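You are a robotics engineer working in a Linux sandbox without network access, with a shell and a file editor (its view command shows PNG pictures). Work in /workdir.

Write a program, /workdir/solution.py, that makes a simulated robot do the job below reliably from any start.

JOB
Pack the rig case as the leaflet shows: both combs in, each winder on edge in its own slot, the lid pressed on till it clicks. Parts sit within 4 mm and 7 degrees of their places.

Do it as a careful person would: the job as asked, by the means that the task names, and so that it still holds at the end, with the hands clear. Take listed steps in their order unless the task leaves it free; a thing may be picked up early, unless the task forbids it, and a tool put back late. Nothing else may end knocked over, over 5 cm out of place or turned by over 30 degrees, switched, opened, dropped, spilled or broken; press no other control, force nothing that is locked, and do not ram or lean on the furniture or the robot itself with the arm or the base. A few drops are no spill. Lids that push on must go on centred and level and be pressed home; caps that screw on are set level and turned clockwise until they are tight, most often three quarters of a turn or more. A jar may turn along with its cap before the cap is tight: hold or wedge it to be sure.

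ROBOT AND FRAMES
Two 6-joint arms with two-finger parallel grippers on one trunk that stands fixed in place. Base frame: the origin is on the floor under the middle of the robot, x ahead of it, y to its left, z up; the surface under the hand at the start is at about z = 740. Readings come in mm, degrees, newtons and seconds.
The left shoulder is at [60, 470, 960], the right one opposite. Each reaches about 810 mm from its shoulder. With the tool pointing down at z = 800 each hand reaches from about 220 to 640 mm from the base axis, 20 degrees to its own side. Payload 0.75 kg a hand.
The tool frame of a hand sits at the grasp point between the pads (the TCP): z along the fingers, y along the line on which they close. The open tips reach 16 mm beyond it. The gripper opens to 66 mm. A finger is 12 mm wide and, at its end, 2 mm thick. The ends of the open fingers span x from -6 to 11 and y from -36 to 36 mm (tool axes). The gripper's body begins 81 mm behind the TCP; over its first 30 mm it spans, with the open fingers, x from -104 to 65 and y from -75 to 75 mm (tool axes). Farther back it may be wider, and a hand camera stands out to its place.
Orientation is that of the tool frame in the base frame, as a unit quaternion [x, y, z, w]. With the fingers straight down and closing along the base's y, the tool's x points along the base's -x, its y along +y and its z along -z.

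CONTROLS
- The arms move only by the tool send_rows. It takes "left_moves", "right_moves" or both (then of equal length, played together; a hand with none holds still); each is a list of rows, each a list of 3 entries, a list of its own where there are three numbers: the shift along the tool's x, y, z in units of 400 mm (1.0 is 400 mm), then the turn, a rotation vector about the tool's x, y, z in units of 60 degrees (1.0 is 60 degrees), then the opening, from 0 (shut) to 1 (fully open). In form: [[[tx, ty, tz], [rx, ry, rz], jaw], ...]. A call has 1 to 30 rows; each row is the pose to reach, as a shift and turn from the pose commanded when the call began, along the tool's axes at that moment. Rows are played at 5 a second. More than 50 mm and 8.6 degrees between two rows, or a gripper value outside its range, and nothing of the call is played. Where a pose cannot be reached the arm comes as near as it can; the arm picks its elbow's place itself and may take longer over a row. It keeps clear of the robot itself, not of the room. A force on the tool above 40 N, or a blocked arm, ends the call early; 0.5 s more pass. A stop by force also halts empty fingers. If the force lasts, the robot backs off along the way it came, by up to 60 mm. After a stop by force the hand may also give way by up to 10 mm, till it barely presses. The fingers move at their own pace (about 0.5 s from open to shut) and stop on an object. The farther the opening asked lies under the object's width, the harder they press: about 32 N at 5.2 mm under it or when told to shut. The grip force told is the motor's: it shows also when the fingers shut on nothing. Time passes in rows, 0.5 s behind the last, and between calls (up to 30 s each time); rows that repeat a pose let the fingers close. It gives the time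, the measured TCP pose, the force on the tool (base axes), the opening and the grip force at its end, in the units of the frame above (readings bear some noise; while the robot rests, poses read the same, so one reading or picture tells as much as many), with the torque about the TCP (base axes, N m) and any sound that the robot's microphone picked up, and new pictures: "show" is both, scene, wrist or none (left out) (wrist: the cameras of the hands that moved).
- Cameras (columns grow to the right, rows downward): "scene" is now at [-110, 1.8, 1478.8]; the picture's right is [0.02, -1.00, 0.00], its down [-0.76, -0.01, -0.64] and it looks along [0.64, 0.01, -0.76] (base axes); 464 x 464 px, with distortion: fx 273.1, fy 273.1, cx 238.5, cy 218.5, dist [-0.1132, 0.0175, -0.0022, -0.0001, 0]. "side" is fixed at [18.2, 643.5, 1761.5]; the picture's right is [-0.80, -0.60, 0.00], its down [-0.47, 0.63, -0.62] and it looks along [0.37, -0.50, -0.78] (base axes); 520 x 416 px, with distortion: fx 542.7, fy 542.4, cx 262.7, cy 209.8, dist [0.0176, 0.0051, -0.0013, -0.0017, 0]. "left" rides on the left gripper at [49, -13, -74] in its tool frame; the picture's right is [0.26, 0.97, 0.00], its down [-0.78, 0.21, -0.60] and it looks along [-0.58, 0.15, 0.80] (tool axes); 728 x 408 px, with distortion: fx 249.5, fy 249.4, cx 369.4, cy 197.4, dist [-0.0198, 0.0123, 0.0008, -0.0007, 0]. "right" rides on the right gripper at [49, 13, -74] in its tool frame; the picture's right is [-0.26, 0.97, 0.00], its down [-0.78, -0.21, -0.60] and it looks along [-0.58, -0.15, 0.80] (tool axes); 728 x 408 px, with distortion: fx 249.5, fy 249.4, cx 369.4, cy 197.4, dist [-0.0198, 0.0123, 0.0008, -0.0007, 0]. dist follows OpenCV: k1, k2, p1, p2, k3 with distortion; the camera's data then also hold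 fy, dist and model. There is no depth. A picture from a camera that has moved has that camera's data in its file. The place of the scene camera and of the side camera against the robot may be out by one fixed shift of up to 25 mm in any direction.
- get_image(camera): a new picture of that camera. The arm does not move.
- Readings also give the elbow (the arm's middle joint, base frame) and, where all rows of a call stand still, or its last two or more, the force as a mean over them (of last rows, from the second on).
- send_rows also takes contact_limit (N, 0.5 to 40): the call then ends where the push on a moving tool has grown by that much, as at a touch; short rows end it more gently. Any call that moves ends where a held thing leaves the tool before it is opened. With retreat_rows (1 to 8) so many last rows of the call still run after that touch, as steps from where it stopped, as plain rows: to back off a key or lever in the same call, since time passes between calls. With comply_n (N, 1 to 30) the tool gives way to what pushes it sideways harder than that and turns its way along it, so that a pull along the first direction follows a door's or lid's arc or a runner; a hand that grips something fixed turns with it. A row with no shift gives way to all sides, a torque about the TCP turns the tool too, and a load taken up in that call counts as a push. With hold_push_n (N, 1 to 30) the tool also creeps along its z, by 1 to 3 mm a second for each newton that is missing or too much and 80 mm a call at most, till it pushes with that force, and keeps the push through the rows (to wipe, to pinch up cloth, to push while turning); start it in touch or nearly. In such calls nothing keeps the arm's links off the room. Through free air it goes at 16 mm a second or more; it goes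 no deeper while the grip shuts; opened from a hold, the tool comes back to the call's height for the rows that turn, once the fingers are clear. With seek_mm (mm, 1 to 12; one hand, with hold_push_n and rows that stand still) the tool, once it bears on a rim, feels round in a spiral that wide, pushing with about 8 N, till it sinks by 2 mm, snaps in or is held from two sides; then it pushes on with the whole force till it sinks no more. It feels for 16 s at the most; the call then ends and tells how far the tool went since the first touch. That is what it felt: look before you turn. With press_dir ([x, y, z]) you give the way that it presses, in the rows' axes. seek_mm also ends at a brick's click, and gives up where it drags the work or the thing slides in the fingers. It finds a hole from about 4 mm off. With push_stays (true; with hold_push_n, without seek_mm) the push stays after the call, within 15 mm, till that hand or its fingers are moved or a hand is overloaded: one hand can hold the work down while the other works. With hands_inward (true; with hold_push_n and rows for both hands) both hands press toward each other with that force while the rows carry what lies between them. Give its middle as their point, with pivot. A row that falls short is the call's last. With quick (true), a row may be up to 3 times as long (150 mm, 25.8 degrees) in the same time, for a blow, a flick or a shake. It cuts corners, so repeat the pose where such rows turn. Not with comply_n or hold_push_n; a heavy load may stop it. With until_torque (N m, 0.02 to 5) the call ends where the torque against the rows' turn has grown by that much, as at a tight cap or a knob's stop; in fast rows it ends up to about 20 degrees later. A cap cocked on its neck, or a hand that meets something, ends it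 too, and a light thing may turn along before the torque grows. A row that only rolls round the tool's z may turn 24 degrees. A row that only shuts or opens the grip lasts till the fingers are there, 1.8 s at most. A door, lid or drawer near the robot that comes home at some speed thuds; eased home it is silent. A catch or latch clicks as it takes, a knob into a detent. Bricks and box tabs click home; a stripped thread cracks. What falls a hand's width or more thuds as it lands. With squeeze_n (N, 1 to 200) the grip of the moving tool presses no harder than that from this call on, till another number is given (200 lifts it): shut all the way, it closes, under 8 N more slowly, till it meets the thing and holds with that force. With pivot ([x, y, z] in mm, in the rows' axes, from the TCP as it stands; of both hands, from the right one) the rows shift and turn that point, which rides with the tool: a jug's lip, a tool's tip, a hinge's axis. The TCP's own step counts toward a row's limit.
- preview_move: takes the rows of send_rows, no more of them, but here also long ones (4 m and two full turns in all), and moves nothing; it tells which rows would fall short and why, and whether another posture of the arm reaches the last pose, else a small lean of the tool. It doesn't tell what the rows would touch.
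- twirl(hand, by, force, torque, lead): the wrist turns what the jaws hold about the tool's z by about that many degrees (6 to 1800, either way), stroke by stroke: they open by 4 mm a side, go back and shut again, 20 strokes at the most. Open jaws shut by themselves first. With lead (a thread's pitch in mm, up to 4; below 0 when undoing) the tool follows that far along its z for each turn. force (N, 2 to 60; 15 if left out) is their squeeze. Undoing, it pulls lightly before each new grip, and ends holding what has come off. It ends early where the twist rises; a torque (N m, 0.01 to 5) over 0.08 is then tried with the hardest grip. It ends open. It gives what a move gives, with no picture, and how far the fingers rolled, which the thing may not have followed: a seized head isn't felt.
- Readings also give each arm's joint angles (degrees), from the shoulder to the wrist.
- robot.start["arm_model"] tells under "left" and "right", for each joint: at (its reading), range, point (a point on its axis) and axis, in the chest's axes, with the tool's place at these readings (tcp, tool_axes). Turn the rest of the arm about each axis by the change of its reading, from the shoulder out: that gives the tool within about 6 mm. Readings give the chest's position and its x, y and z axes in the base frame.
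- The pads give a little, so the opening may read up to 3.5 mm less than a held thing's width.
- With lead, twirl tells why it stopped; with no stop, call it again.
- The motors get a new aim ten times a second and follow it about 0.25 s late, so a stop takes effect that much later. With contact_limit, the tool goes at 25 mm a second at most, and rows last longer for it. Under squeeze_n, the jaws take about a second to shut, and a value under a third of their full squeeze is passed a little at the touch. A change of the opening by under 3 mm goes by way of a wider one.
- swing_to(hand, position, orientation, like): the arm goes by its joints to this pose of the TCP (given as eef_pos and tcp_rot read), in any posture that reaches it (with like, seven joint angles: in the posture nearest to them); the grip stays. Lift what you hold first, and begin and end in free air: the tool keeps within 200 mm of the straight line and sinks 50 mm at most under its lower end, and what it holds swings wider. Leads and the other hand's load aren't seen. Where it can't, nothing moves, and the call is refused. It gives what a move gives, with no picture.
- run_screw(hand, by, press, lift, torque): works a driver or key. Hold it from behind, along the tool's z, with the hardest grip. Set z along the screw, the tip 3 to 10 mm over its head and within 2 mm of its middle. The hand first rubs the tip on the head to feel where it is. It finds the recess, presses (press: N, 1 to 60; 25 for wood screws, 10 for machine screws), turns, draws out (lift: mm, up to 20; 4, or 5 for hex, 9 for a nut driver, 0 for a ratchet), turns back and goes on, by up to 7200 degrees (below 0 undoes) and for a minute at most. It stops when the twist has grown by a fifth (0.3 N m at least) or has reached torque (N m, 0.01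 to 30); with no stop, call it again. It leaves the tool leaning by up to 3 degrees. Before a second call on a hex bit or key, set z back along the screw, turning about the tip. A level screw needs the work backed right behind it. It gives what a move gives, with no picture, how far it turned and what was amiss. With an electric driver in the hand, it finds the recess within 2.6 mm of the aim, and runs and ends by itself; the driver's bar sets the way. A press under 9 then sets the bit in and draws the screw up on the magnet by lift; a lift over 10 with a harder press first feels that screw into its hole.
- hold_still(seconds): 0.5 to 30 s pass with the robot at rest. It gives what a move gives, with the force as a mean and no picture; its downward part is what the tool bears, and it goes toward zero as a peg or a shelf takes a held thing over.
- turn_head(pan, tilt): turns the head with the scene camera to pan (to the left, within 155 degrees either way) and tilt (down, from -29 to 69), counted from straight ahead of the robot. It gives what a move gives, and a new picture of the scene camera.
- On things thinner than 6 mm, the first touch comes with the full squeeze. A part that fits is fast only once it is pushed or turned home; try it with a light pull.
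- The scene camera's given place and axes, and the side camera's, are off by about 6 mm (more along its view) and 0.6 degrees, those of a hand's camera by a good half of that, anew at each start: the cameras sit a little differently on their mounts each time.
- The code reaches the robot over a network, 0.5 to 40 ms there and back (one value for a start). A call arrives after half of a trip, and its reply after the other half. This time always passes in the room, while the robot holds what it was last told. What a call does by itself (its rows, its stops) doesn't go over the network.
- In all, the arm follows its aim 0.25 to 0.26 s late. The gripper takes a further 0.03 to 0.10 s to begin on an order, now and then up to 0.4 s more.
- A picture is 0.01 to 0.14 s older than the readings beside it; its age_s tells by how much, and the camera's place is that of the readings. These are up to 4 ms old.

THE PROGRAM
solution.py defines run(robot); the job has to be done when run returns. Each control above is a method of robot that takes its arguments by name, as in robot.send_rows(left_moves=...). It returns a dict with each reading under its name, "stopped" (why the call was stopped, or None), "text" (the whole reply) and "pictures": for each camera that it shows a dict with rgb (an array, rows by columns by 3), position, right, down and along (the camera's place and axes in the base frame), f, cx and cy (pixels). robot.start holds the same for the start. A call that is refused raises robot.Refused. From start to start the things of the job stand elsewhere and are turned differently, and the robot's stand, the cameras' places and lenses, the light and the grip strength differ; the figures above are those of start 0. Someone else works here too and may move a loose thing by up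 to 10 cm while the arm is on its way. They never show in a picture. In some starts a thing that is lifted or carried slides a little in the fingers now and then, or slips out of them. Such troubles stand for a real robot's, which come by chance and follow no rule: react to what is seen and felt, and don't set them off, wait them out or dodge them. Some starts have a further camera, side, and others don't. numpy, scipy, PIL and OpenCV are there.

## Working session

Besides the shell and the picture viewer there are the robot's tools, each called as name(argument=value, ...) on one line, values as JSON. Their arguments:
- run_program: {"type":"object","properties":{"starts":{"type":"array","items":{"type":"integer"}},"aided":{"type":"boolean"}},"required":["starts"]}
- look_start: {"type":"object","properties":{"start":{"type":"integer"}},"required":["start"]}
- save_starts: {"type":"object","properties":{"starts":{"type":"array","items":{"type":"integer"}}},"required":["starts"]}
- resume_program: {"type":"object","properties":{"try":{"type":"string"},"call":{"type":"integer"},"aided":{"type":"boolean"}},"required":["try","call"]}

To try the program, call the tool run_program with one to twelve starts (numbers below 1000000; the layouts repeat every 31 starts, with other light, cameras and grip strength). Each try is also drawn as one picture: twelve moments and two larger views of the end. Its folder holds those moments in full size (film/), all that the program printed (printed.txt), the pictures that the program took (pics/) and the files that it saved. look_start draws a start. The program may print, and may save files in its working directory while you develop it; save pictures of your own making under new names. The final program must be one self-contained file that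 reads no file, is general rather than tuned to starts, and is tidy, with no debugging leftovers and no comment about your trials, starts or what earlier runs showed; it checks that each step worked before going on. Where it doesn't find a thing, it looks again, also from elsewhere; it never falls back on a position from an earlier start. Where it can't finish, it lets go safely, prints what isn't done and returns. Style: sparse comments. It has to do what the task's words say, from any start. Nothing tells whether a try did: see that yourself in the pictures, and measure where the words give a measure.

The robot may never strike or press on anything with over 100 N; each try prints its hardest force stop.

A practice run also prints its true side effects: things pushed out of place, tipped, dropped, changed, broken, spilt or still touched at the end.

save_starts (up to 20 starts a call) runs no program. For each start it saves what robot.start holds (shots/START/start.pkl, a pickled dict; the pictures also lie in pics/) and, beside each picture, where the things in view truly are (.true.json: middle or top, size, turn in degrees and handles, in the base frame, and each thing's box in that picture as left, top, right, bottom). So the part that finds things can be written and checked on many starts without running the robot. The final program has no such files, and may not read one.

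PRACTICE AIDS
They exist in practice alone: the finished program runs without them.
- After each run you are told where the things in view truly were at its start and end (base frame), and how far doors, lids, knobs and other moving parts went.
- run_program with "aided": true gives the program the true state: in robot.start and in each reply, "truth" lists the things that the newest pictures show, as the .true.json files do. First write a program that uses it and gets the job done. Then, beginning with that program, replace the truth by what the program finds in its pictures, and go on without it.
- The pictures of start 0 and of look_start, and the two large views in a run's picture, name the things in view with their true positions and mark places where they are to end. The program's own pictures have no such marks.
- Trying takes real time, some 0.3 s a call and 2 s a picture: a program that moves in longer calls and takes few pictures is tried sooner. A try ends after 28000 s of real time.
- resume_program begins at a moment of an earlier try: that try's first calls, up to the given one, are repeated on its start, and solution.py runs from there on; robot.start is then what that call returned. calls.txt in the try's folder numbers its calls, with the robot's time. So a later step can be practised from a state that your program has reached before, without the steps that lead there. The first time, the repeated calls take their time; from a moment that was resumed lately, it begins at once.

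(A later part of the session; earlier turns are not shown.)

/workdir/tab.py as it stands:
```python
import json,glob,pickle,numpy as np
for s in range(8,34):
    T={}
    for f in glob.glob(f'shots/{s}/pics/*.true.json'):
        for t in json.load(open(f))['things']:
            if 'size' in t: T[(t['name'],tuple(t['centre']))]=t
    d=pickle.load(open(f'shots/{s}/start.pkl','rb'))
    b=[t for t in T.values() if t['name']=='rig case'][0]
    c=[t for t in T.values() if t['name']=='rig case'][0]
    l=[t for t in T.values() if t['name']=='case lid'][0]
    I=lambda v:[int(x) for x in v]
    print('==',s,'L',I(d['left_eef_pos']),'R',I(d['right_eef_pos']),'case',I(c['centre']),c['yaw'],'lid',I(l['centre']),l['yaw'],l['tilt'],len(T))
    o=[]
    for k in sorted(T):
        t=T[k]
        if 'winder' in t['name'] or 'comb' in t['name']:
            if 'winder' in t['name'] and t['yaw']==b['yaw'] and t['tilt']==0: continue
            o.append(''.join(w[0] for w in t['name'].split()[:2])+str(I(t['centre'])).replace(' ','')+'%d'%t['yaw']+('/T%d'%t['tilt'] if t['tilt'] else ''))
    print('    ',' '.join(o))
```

View /workdir/v/a0.png

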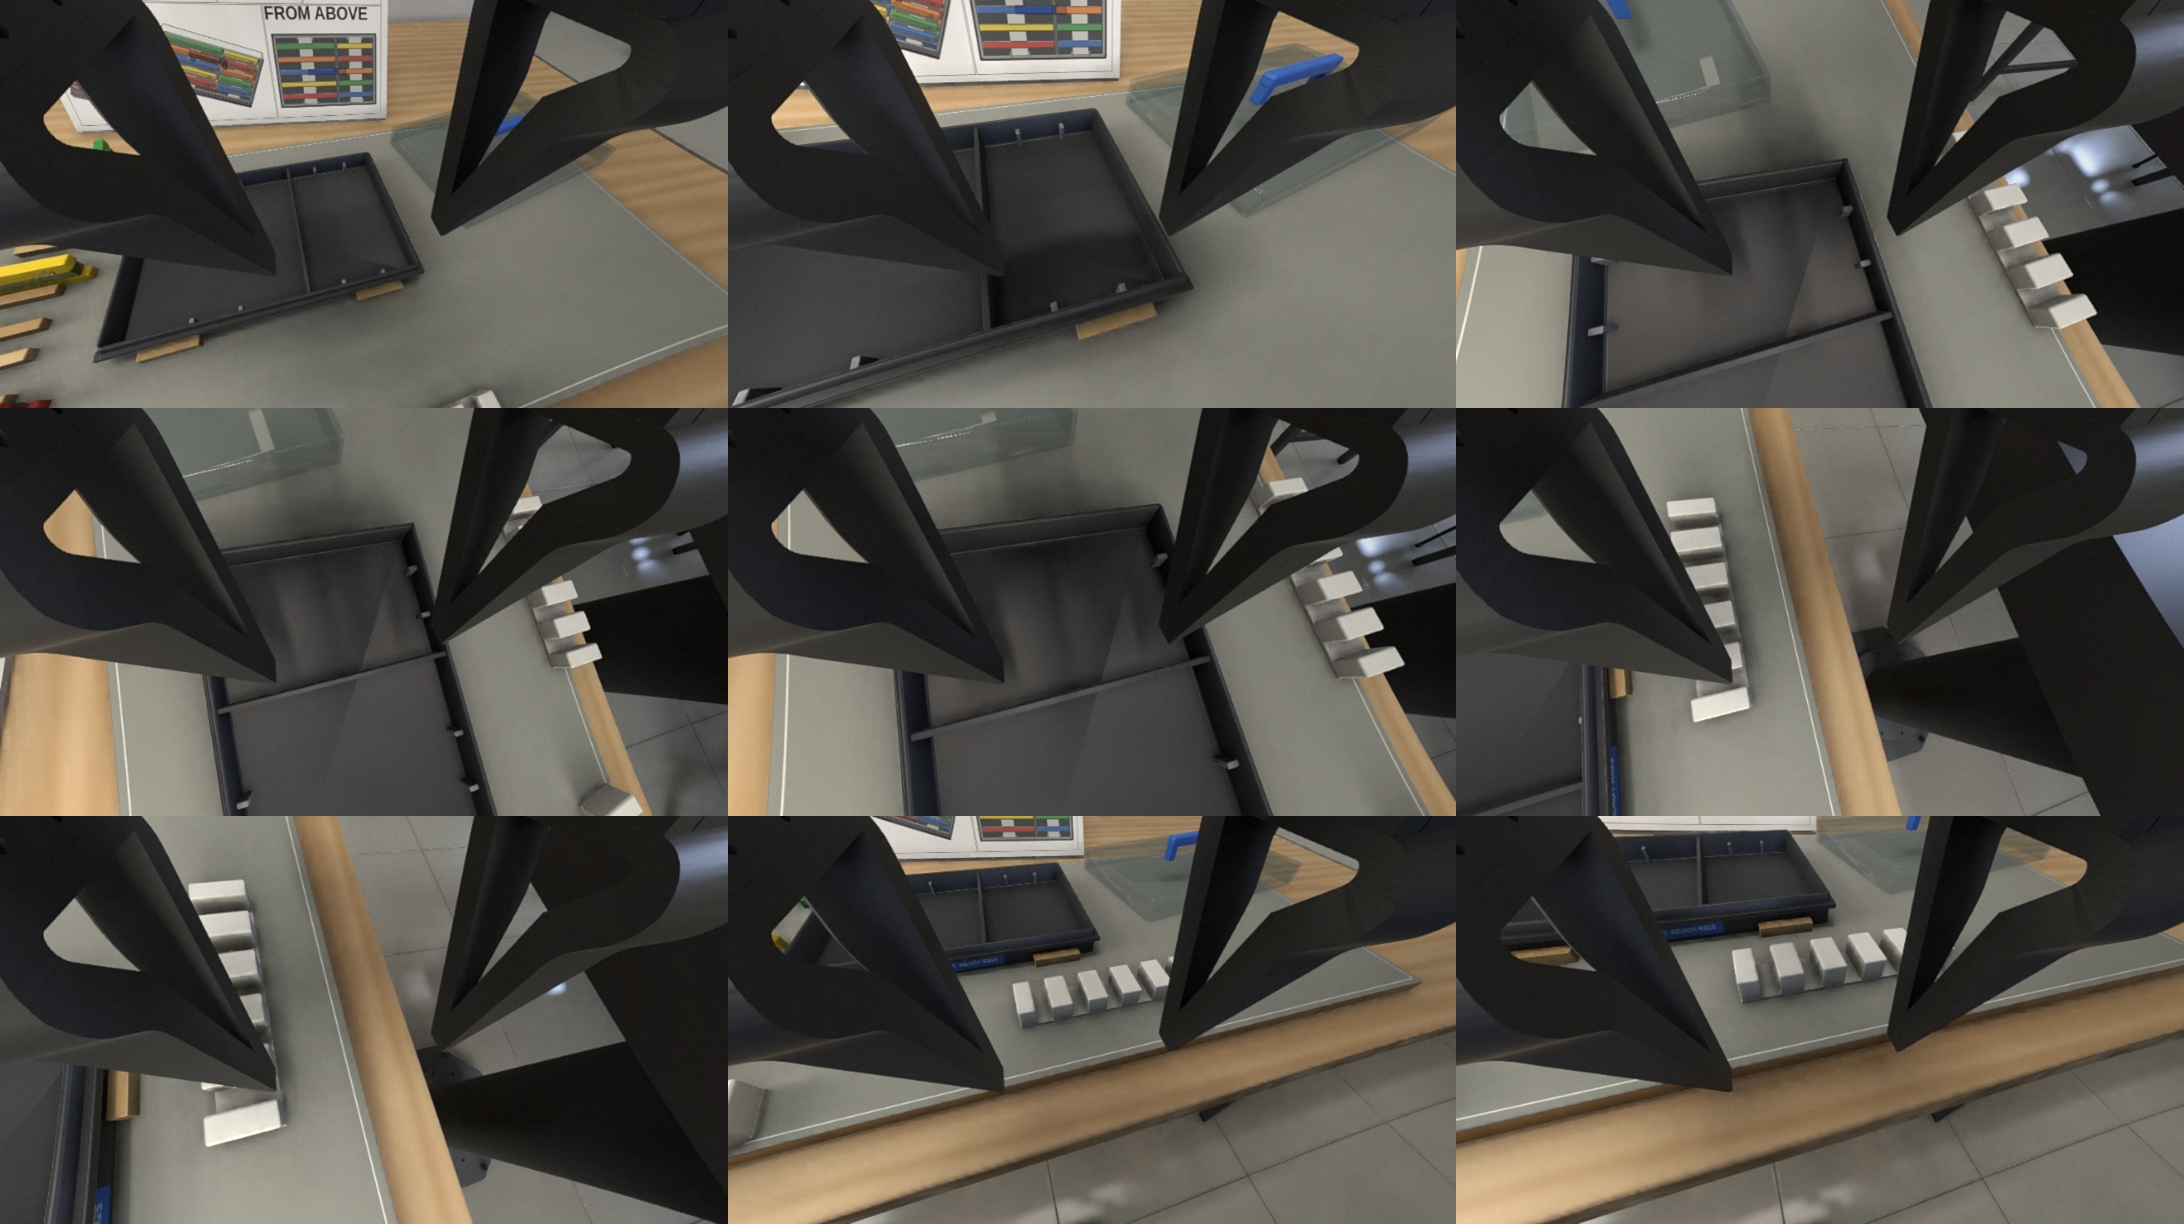

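View /workdir/v/a1.png

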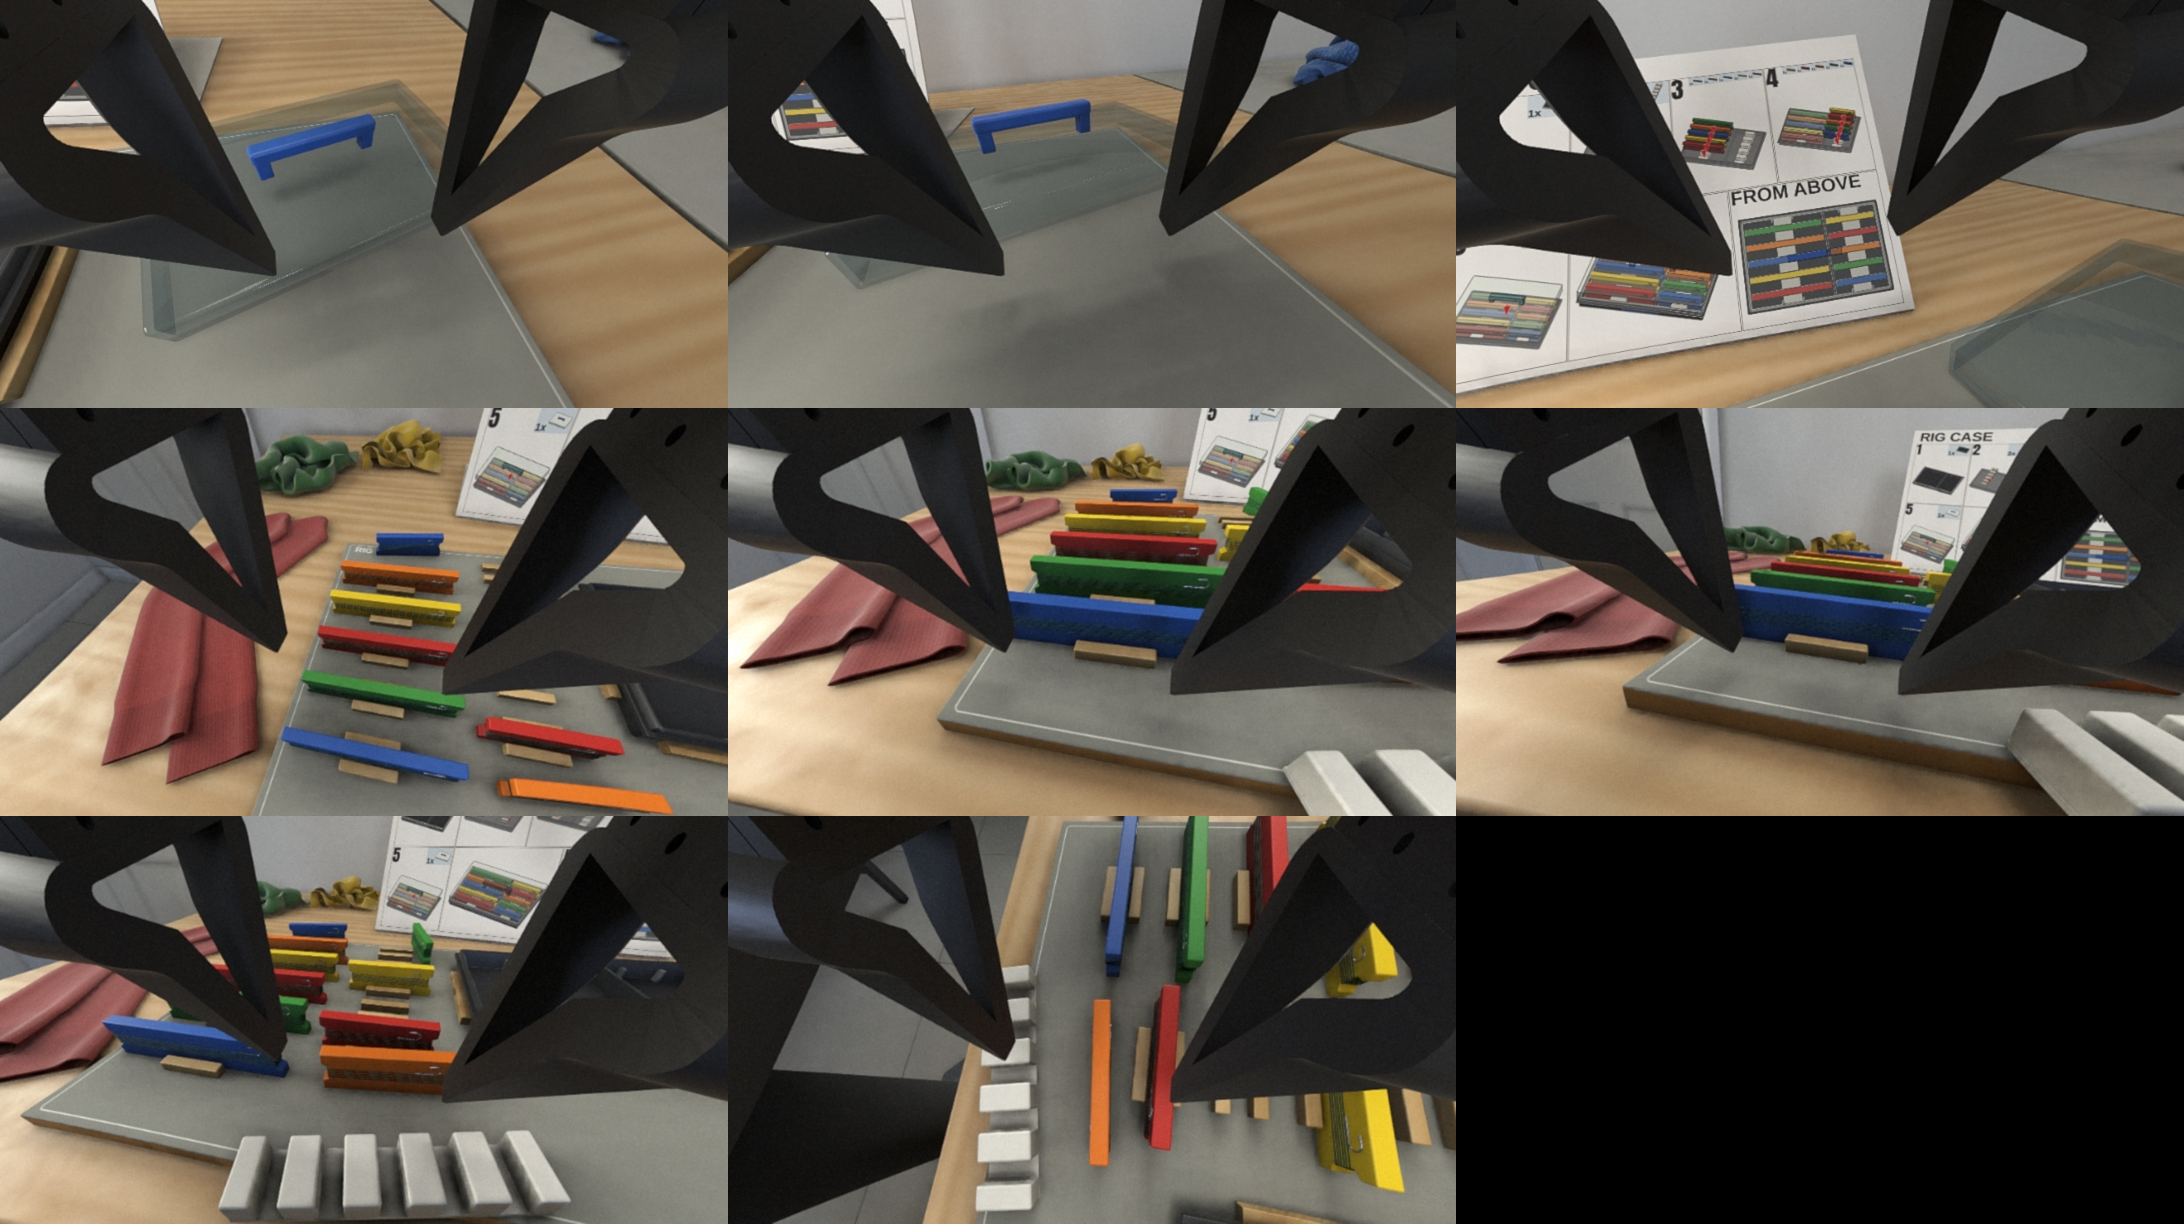

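```bash
cd /workdir; cat > dev.py <<'E'
import numpy as np, cv2, pickle, json, glob
from scipy.spatial.transform import Rotation as Rot
def camT(p):
    T=np.eye(4); T[:3,:3]=np.c_[p['right'],p['down'],p['along']]; T[:3,3]=p['position']
    u,_,v=np.linalg.svd(T[:3,:3]); T[:3,:3]=u@v
    return T
def proj(p,X,T=None):
    T=camT(p) if T is None else T
    Xc=(np.asarray(X,float)-T[:3,3])@T[:3,:3]
    x=Xc[...,0]/Xc[...,2]; y=Xc[...,1]/Xc[...,2]; k1,k2,p1,p2,k3=p['dist']; r=x*x+y*y; g=1+k1*r+k2*r*r+k3*r**3
    return np.stack([p['f']*(x*g+2*p1*x*y+p2*(r+2*x*x))+p['cx'],p['fy']*(y*g+p1*(r+2*y*y)+2*p2*x*y)+p['cy']],-1)
def truth(s):
    T={}
    for f in glob.glob(f'shots/{s}/pics/*.true.json'):
        for t in json.load(open(f))['things']:
            if 'size' in t: T[(t['name'],tuple(t['centre']))]=t
    return list(T.values())
def grid(ims,n,name):
    ims=list(ims)
    while len(ims)%n: ims.append(ims[0]*0)
    cv2.imwrite(name,np.vstack([np.hstack(ims[i:i+n]) for i in range(0,len(ims),n)])[...,::-1])
E
python3 -c "
from dev import *
ims=[]
for s in range(34):
    d=pickle.load(open(f'shots/{s}/start.pkl','rb')); c=[t for t in truth(s) if t['name']=='rig case'][0]['centre']
    p=d['pictures']['right']; u=proj(p,[c[0]+240,c[1]-110,810])
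    im=cv2.getRectSubPix(p['rgb'],(110,90),tuple(u))[::-1,::-1]
    ims.append(cv2.resize(im,None,fx=2,fy=2,interpolation=cv2.INTER_CUBIC))
grid(ims,7,'v/a.png')
L=pickle.load(open('runs/004_start1/log.pkl','rb'))
print([t for t in L[26][1]['truth'] if 'winder' not in t['name']] if isinstance(L[26][1]['truth'],list) else L[26][1]['truth'])
"
```

```text
[{'name': 'slotted comb', 'centre': [328.0, 117.0, 760.0], 'size': [30.0, 139.0, 17.0], 'yaw': -168.0, 'tilt': 0, 'foot_top_z': [752.0, 769.0]}, {'name': 'slotted comb', 'centre': [377.0, -164.0, 760.0], 'size': [30.0, 139.0, 17.0], 'yaw': 180.0, 'tilt': 0, 'foot_top_z': [752.0, 769.0]}, {'name': 'case lid', 'centre': [564.0, -345.0, 777.0], 'size': [239.0, 153.0, 50.0], 'yaw': -79.0, 'tilt': 0, 'foot_top_z': [752.0, 802.0]}, {'name': 'rig case', 'centre': [507.0, -55.0, 764.0], 'size': [239.0, 153.0, 24.0], 'yaw': -90.0, 'tilt': 0, 'foot_top_z': [752.0, 776.0]}, {'name': 'case kit board', 'centre': [482.0, -55.0, 750.0], 'size': [780.0, 320.0, 20.0], 'yaw': -90.0, 'tilt': 0, 'foot_top_z': [740.0, 760.0]}, {'name': 'case leaflet', 'centre': [805.0, -39.0, 873.0], 'size': [420.0, 193.0, 265.0], 'yaw': -98.0, 'tilt': 0, 'foot_top_z': [740.0, 1005.0]}]
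```

View /workdir/v/a.png

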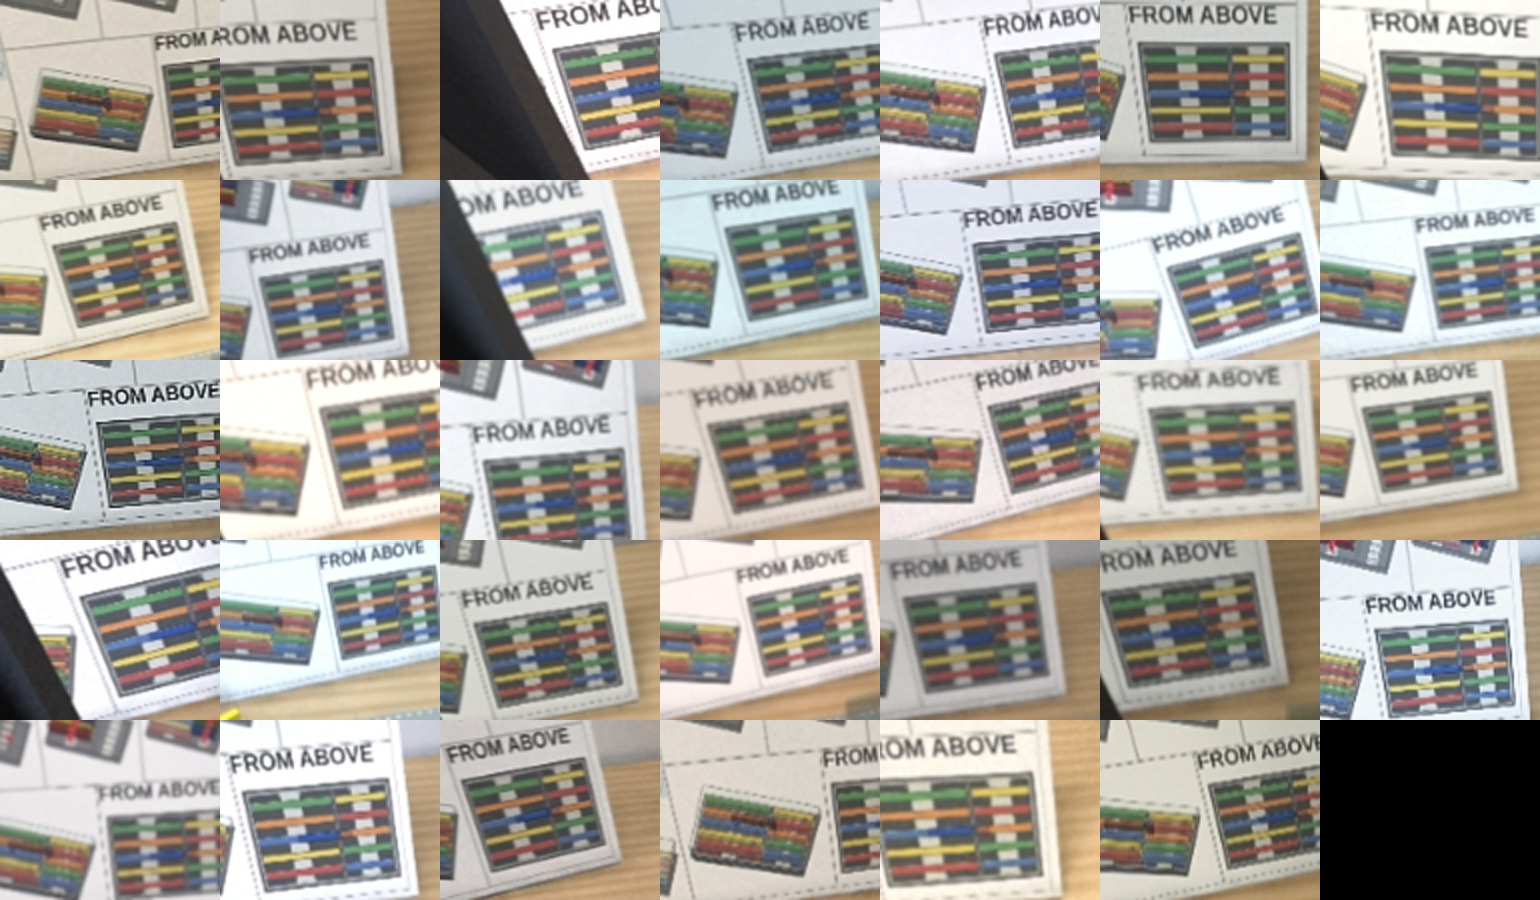

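```bash
cd /workdir
python3 -c "
from dev import *
def crop(n,x,y,w,h,g=1):
    im=cv2.imread(f'runs/004_start1/pics/{n}.png')[::-1,::-1,::-1][y:y+h,x:x+w]
    im=(255*(im/255.)**g).astype(np.uint8)
    return cv2.resize(im,(900,540),interpolation=cv2.INTER_CUBIC)
grid([crop('007_right',280,230,200,120,.55),crop('007_right',230,90,200,120,.55),crop('023_right',130,0,300,180,.6),crop('010_right',80,240,200,120,.55),crop('025_right',120,200,250,150),crop('041_left',200,190,350,210)],2,'v/a.png')
"
```

```text
(no output)
```

View /workdir/v/a.png

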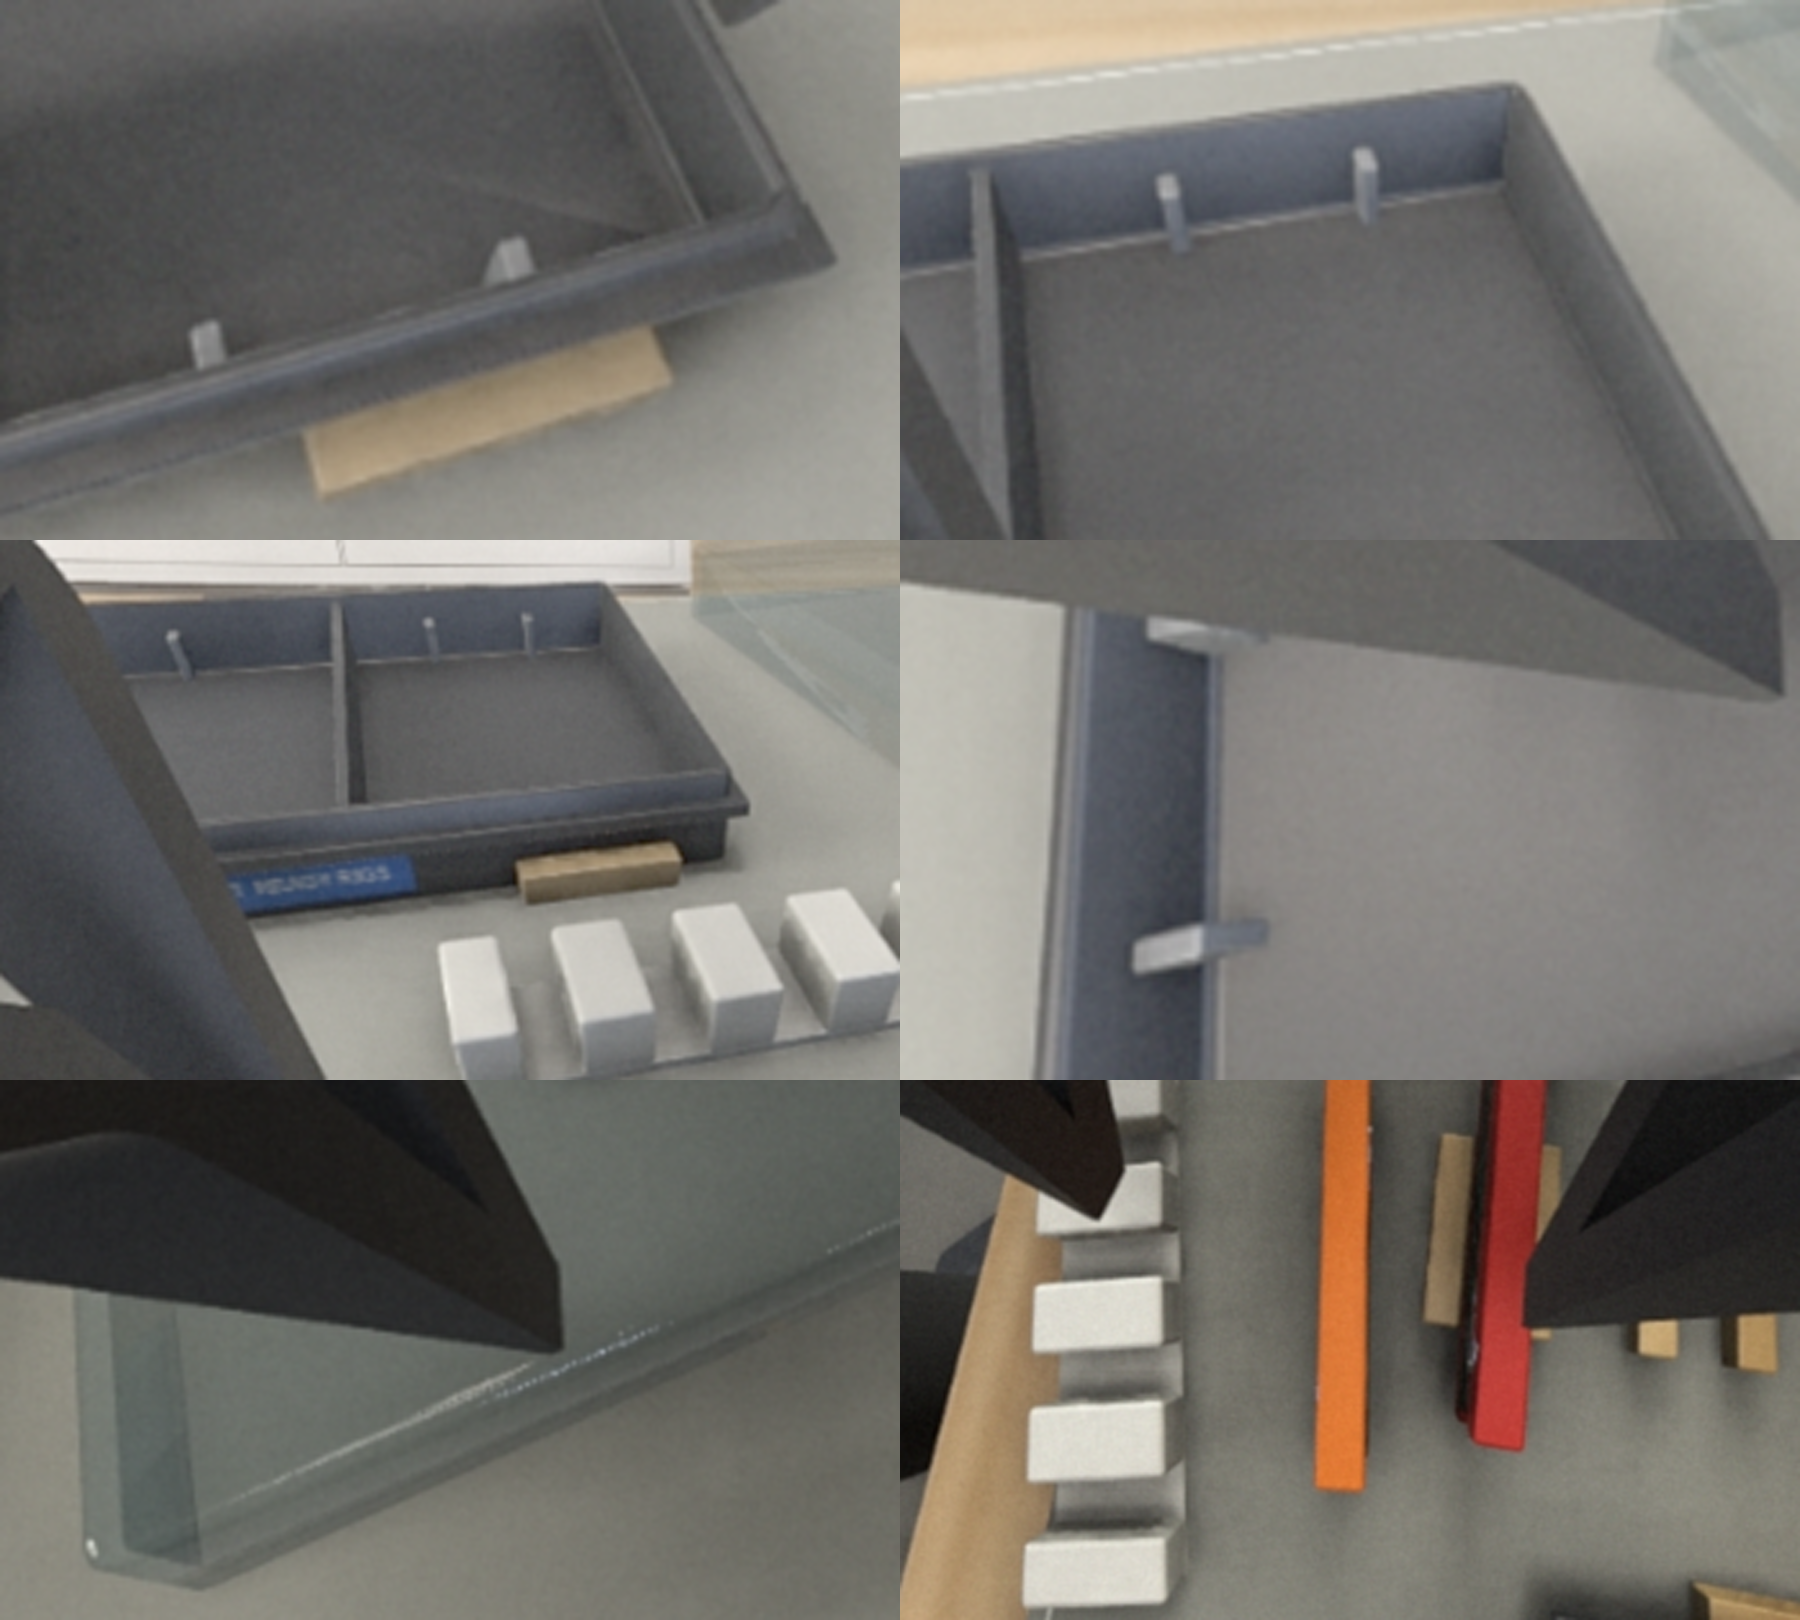

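```bash
cd /workdir; mkdir -p src; cat > src/a_geom.py <<'E'
import itertools

import cv2
import numpy as np
from scipy import ndimage
from scipy.spatial.transform import Rotation

DEG = np.pi / 180
EX, EY, EZ = np.eye(3)


# ---------------------------------------------------------------- geometry

def rot(vector):
    return cv2.Rodrigues(np.asarray(vector, float))[0]


def rotvec(R):
    return Rotation.from_matrix(R[:3, :3]).as_rotvec()


def pose(p=(0, 0, 0), R=None):
    T = np.eye(4)
    T[:3, 3] = p
    if R is not None:
        T[:3, :3] = R
    return T


def turn(axis, degrees):
    return pose(R=rot(np.asarray(axis) * degrees * DEG))


def inv(T):
    return pose(-T[:3, :3].T @ T[:3, 3], T[:3, :3].T)


def apply(T, points):
    return np.asarray(points) @ T[:3, :3].T + T[:3, 3]


def shifted(T, offset):
    return pose(T[:3, 3] + offset, T[:3, :3])


def nudged(T, twist):
    """T shifted by twist[:3] and turned about its own origin by twist[3:], in outer axes."""
    return pose(T[:3, 3] + twist[:3], rot(twist[3:]) @ T[:3, :3])


def gap(A, B):
    """The twist that nudges A onto B."""
    return np.r_[B[:3, 3] - A[:3, 3], rotvec(B[:3, :3] @ A[:3, :3].T)]


def norm(v):
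    return np.linalg.norm(v, axis=-1)


def unit(v):
    return v / np.maximum(norm(v), 1e-9)[..., None]


def wrap(angle):
    return (angle + np.pi) % (2 * np.pi) - np.pi


def lever(offset):
    """Maps a twist about one point to the same motion about a point `offset` away."""
    M = np.eye(6)
    M[:3, 3:] = np.cross(np.eye(3), offset).T
    return M


class Kinematics:
    """A turret, shoulder and elbow with a spherical wrist; the turret angle counts to the left."""

    JOINTS = [0, 1, 3, 4, 5, 6]

    def __init__(self, model, chest):
        points = np.array(model['point'], float) + chest
        self.sign = np.ones(6)
        self.sign[[0, 3, 5]] = np.sign(model['axis'][0][2])
        self.limits = np.sort(np.array(model['range'])[self.JOINTS] * self.sign[:, None]) * DEG
        self.shoulder = points[1]
        upper = points[3] - points[1]
        self.upper, self.fore = norm(upper), norm(points[5] - points[3])
        self.hand = norm(np.array(model['tcp']) + chest - points[5])
        heading = model['at'][0] * self.sign[0] * DEG
        outward = upper @ [np.cos(heading), np.sin(heading), 0]
        self.bend = np.arctan2(outward, upper[2]) - model['at'][1] * DEG

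    def angles(self, reading):
        return np.array(reading)[self.JOINTS] * self.sign * DEG

    def chain(self, q):
        """The tool's pose, with a point on each joint's axis and the axes."""
        R0 = rot(EZ * q[0])
        elbow = self.shoulder + R0 @ rot(EY * (q[1] + self.bend)) @ EZ * self.upper
        R2 = R0 @ rot(EY * (q[1] + q[2]))
        wrist = elbow + R2[:, 2] * self.fore
        R3 = R2 @ rot(EZ * q[3])
        R = R3 @ rot(EY * q[4]) @ rot(EZ * q[5])
        points = np.array([self.shoulder, self.shoulder, elbow, wrist, wrist, wrist])
        axes = np.array([EZ, R0[:, 1], R0[:, 1], R2[:, 2], R3[:, 1], R[:, 2]])
        return pose(wrist + R[:, 2] * self.hand, R), points, axes

    def forward(self, q):
        return self.chain(q)[0]

    def jacobian(self, q):
        T, points, axes = self.chain(q)
        return np.vstack([np.cross(axes, T[:3, 3] - points).T, axes.T])

    def inverse(self, T, flip=False):
        """Joint angles for a pose or a stack of poses; NaN where the arm is too short."""
        R = T[..., :3, :3]
        w = T[..., :3, 3] - R[..., 2] * self.hand - self.shoulder
        a, b, d = self.upper, self.fore, norm(w)
        with np.errstate(invalid='ignore'):
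            q0 = np.arctan2(w[..., 1], w[..., 0])
            slope = np.arccos(w[..., 2] / d)
            q1 = slope - np.arccos((a * a + d * d - b * b) / (2 * a * d)) - self.bend
            q12 = slope + np.arccos((b * b + d * d - a * a) / (2 * b * d))
        c0, s0, c, s = np.cos(q0), np.sin(q0), np.cos(q12), np.sin(q12)
        rows = [[c0 * c, s0 * c, -s], [-s0, c0, 0 * c], [c0 * s, s0 * s, c]]
        W = np.moveaxis(np.array(rows), (0, 1), (-2, -1)) @ R
        k = -1 if flip else 1
        q3 = np.arctan2(k * W[..., 1, 2], k * W[..., 0, 2])
        q4 = k * np.arccos(np.clip(W[..., 2, 2], -1, 1))
        q5 = np.arctan2(k * W[..., 2, 1], -k * W[..., 2, 0])
        return np.stack([q0, q1, q12 - q1, q3, q4, q5], -1)
E
python3 -c "
exec(open('src/a_geom.py').read())
import pickle
np.set_printoptions(precision=2,suppress=True,linewidth=160)
d=pickle.load(open('shots/1/start.pkl','rb'))
K={h:Kinematics(d['arm_model'][h],np.array(d['chest position'])) for h in ('left','right')}
print(vars(K['left']))
L=pickle.load(open('runs/004_start1/log.pkl','rb'))
for i,(t,r) in enumerate(L):
    if t=='swing':
        h=list(L[i+1][1]['pictures'])[0]
        k=K[h]; q=k.angles(r[h+'_joint angles']); T=pose(r[h+'_eef_pos'],Rotation.from_quat(r[h+'_tcp_rot']).as_matrix())
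        g=gap(k.forward(q),T); 
        p=L[i+1][1]['pictures'][h]; C=pose(p['position'],np.c_[p['right'],p['down'],p['along']]); M=inv(T)@C
        print(h[0],g[:3],g[3:]/DEG,(k.inverse(T)-q)/DEG,M[:3,3],rotvec(M)/DEG,r['chest position'])
"
```

```text
{'sign': array([-1.,  1.,  1., -1.,  1., -1.]), 'limits': array([[-3.05,  3.05],
       [-1.82,  1.22],
       [ 0.03,  3.11],
       [-3.05,  3.05],
       [-1.83,  2.2 ],
       [-3.05,  3.05]]), 'shoulder': array([ 60. , 470. , 959.9]), 'upper': np.float64(305.8744023287991), 'fore': np.float64(300.0094831834487), 'hand': np.float64(199.73787823044495), 'bend': np.float64(0.19579799415919155)}
r [ 0.43 -0.08  0.65] [ 0.06 -0.06 -0.18] [-0.04 -0.05 -0.04 -0.    0.01  0.14] [ 48.8   13.15 -74.52] [-25.79 -33.44 100.72] [-0.0, 0.0, 959.9]
r [-0.03 -0.24 -0.13] [-0.08  0.07 -0.09] [-0.01  0.05 -0.07 -0.01  0.12  0.08] [ 48.9   13.06 -74.62] [-25.85 -33.44 100.71] [-0.0, 0.0, 959.9]
r [ 0.01 -0.05 -0.08] [-0.09 -0.02 -0.02] [ 0.03  0.01 -0.02 -0.11  0.01  0.1 ] [ 49.21  12.77 -74.77] [-25.74 -33.26 100.81] [-0.0, 0.0, 959.9]
r [ 0.02 -0.08  0.16] [ 0.03 -0.02 -0.02] [-0.01 -0.04  0.05  0.03 -0.03 -0.02] [ 49.19  12.74 -74.85] [-25.71 -33.38 100.84] [-0.0, 0.0, 959.9]
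r [-0.04 -0.37 -0.22] [-0.03  0.07 -0.07] [-0.03  0.    0.03 -0.01  0.02  0.06] [ 49.05  12.44 -74.57] [-25.86 -33.34 100.74] [-0.0, 0.0, 959.9]
r [0.29 0.03 0.06] [-0.05  0.08 -0.1 ] [-0.02  0.04 -0.1  -0.09  0.11  0.19] [ 49.09  12.15 -74.69] [-25.84 -33.24 100.73] [-0.0, 0.0, 959.9]
r [0.35 0.   0.42] [ 0.   -0.01  0.02] [-0.04 -0.03 -0.07 -0.05  0.1   0.01] [ 49.16  12.42 -74.26] [-25.84 -33.29 100.76] [-0.0, 0.0, 959.9]
r [ 0.03  0.11 -0.15] [-0.01 -0.06 -0.03] [ 0.03  0.02  0.   -0.06 -0.05  0.09] [ 48.91  13.12 -74.92] [-25.76 -33.49 100.74] [-0.0, 0.0, 959.9]
r [ 0.34 -0.68 -0.46] [-0.03 -0.11 -0.14] [-0.04 -0.02  0.14 -0.14 -0.17  0.2 ] [ 48.93  13.21 -74.77] [-25.65 -33.43 100.73] [-0.0, 0.0, 959.9]
r [ 0.43 -0.25  0.39] [ 0.01 -0.13 -0.06] [-0.04 -0.06  0.01 -0.03 -0.08  0.04] [ 49.13  13.04 -74.93] [-25.74 -33.47 100.74] [-0.0, 0.0, 959.9]
r [-0.32 -0.18 -0.01] [-0.06 -0.05 -0.07] [ 0.04 -0.04  0.09 -0.29 -0.03  0.37] [ 48.43  13.1  -74.94] [-25.74 -33.42 100.78] [-0.0, 0.0, 959.9]
r [0.12 0.14 0.01] [-0.05 -0.05  0.03] [ 0.02  0.04 -0.06 -0.07  0.02  0.01] [ 48.45  13.18 -74.81] [-25.79 -33.45 100.75] [-0.0, 0.0, 959.9]
l [0.29 0.18 0.06] [ 0.03 -0.07  0.07] [ 0.01 -0.01 -0.01  0.07 -0.03 -0.09] [ 48.62 -12.46 -73.23] [-31.17 -24.13  72.41] [-0.0, 0.0, 959.9]
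l [ 0.09 -0.24  0.15] [-0.   -0.06  0.07] [-0.05 -0.   -0.03  0.11  0.02 -0.21] [ 49.21 -12.16 -73.32] [-31.16 -24.1   72.47] [-0.0, 0.0, 959.9]
l [ 0.21  0.2  -0.22] [ 0.08 -0.07  0.07] [-0.02  0.08 -0.03  0.08  0.12 -0.13] [ 48.94 -12.09 -73.61] [-31.11 -24.12  72.44] [-0.0, 0.0, 959.9]
l [-0.08 -0.23  0.11] [-0.07 -0.03  0.08] [-0.03 -0.02  0.01  0.01 -0.04 -0.13] [ 48.82 -12.27 -73.52] [-31.22 -24.07  72.41] [-0.0, 0.0, 959.9]
l [-0.04 -0.16  0.05] [-0.01  0.05  0.03] [-0.01  0.02 -0.04 -0.01  0.05 -0.05] [ 47.7  -12.74 -73.69] [-31.03 -24.04  72.39] [-0.0, 0.0, 959.9]
```

```bash
cd /workdir; cat > probe_lib.py <<'E'

import pickle
def ori(yaw,pitch,roll=0):
    return rot(EZ*yaw*DEG)@np.diag([-1.,1,-1])@rot(EX*roll*DEG)@rot(EY*pitch*DEG)
LOG=[]
class PArm:
    def __init__(s,robot,h):
        s.r=robot;s.h=h;s.k=Kinematics(robot.start['arm_model'][h],np.array(robot.start['chest position']));s.jaw=1.
    def swing(s,T):
        r=s.r.swing_to(hand=s.h,position=T[:3,3].tolist(),orientation=Rotation.from_matrix(T[:3,:3]).as_quat().tolist())
        s.q=s.k.inverse(T); LOG.append(('swing',s.h,s.q,r)); return r
    def goq(s,q,tag='go',speed=1.,hold=0,**kw):
        T0=s.k.forward(s.q); n=1
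        while True:
            Ts=[s.k.forward(s.q+(q-s.q)*i/n) for i in range(n+1)]
            g=np.array([gap(a,b) for a,b in zip(Ts,Ts[1:])])
            if norm(g[:,:3]).max()<40*speed and norm(g[:,3:]).max()<8*DEG*speed: break
            n+=1
        rows=[[((inv(T0)@T)[:3,3]/400).tolist(),(rotvec(inv(T0)@T)/DEG/60).tolist(),s.jaw] for T in Ts[1:]+Ts[-1:]*hold]
        r=s.r.send_rows(**{s.h+'_moves':rows},**kw); s.q=q; LOG.append((tag,s.h,q,r))
        if r['stopped']: print('STOP',r['stopped'])
        return r
    def go(s,p,R,**kw):
        q=s.k.inverse(pose(p,R))
        if np.isnan(q).any() or q[1]>68*DEG or q[4]<12*DEG or abs(q[5])>170*DEG: print('skip',p); return
        return s.goq(q,**kw)
E
cat > exp.py <<'E'
def run(robot):
    R=PArm(robot,'right');L=PArm(robot,'left')
    c=[t for t in robot.start['truth'] if t['name']=='rig case'][0]['centre']; c=np.array([c[0],c[1],752.])
    L.swing(pose([350,400,1000],ori(0,0)))
    R.swing(pose([400,-200,1000],ori(0,0)))
    R.go(c+[0,-90,150],ori(-90,25)); q0=R.q.copy()
    for j,st in enumerate([.15,.5,.6,.4,.4,.4]):
        for i in [1,2,3,4,5,6,7,8,7,6,5,4,3,2,1,0]:
            q=q0.copy(); q[j]-=st*i*DEG; R.goq(q,tag=f'j{j}',**({'show':'wrist'} if i%2==0 and j<5 else {}))
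    LOG.append(('hold','right',R.q,robot.hold_still(seconds=3)))
    LOG.append(('hold','right',R.q,robot.hold_still(seconds=5)))
    R.go(c+[-150,-400,250],ori(0,-60))
    for w in (66,50,30,10,0,66):
        R.jaw=w/66; R.goq(R.q,tag='finger',show='wrist')
    rng=np.random.default_rng(0)
    for A,sg in ((R,-1),(L,1)):
        for i in range(22):
            p=c+[rng.uniform(-170,0),sg*rng.uniform(60,200 if sg<0 else 330),rng.uniform(85,160)]
            A.go(p,ori(sg*(120-i*9),rng.uniform(0,30),rng.uniform(-10,10)),tag='cal',show='wrist')
        A.go([330,sg*330,950],ori(0,0))
    L.jaw=0.15
    L.go([350,60,900],ori(0,0))
    R.go([350,-130,1020],ori(90,-54),tag='body',show='wrist')
    L.go([350,60,900],ori(90,0)); R.goq(R.q,tag='body',show='wrist')
    L.jaw=1
    L.go([350,60,900],ori(-90,0)); R.goq(R.q,tag='body',show='wrist')
    L.go([350,60,900],ori(-180,0)); R.goq(R.q,tag='body',show='wrist')
    pickle.dump(LOG,open('log.pkl','wb'))
E
cat src/a_geom.py probe_lib.py exp.py > solution.py
```

```text
(no output)
```

run_program(starts=[5], aided=true)

```text
start 5: the program ran to its end; ended at 178 s after 158 calls; force stops 0; side effects: none; picture: runs/005_start5/film.png
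truly, at the start (base frame, mm): slotted comb middle [364.0, 101.0, 760.0], turned 0.0 degrees; long red winder middle [474.0, 307.0, 767.0], turned -90.0 degrees; long yellow winder middle [520.0, 307.0, 767.0], turned -90.0 degrees; long blue winder middle [327.0, 256.0, 767.0], turned -94.0 degrees; long orange winder middle [566.0, 307.0, 767.0], turned -90.0 degrees; long green winder middle [428.0, 307.0, 767.0], turned -90.0 degrees; slotted comb middle [325.0, -143.0, 760.0], turned -9.0 degrees; short blue winder middle [618.0, 21.0, 767.0], turned -105.0 degrees; short green winder middle [600.0, 185.0, 767.0], turned -90.0 degrees; short orange winder middle [656.0, 279.0, 764.0], turned -25.0 degrees; short red winder middle [416.0, 185.0, 767.0], turned -90.0 degrees; short yellow winder middle [508.0, 185.0, 767.0], turned -90.0 degrees; case lid middle [478.0, -347.0, 777.0], turned 83.0 degrees; case kit board middle [482.0, -5.0, 750.0], turned -90.0 degrees; rig case middle [507.0, -5.0, 764.0], turned -90.0 degrees
truly, at the end (base frame, mm): slotted comb middle [364.0, 101.0, 760.0], turned 0.0 degrees; long red winder middle [474.0, 307.0, 767.0], turned -90.0 degrees; long yellow winder middle [520.0, 307.0, 767.0], turned -90.0 degrees; long blue winder middle [327.0, 256.0, 767.0], turned -94.0 degrees; long orange winder middle [566.0, 307.0, 767.0], turned -90.0 degrees; long green winder middle [428.0, 307.0, 767.0], turned -90.0 degrees; slotted comb middle [325.0, -143.0, 760.0], turned -9.0 degrees; short blue winder middle [618.0, 21.0, 767.0], turned -105.0 degrees; short green winder middle [600.0, 185.0, 767.0], turned -90.0 degrees; short orange winder middle [656.0, 279.0, 764.0], turned -25.0 degrees; short red winder middle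 [416.0, 185.0, 767.0], turned -90.0 degrees; short yellow winder middle [508.0, 185.0, 767.0], turned -90.0 degrees; case lid middle [478.0, -347.0, 777.0], turned 83.0 degrees; case kit board middle [482.0, -5.0, 750.0], turned -90.0 degrees; rig case middle [507.0, -5.0, 764.0], turned -90.0 degrees
skip [ 465.8139037  -134.63917737  876.69841201]
skip [499.72573053 -85.82696171 909.94716104]
skip [418.59794705 -97.53220875 897.1410434 ]
skip [434.13725208  56.73039832 894.94869009]
```

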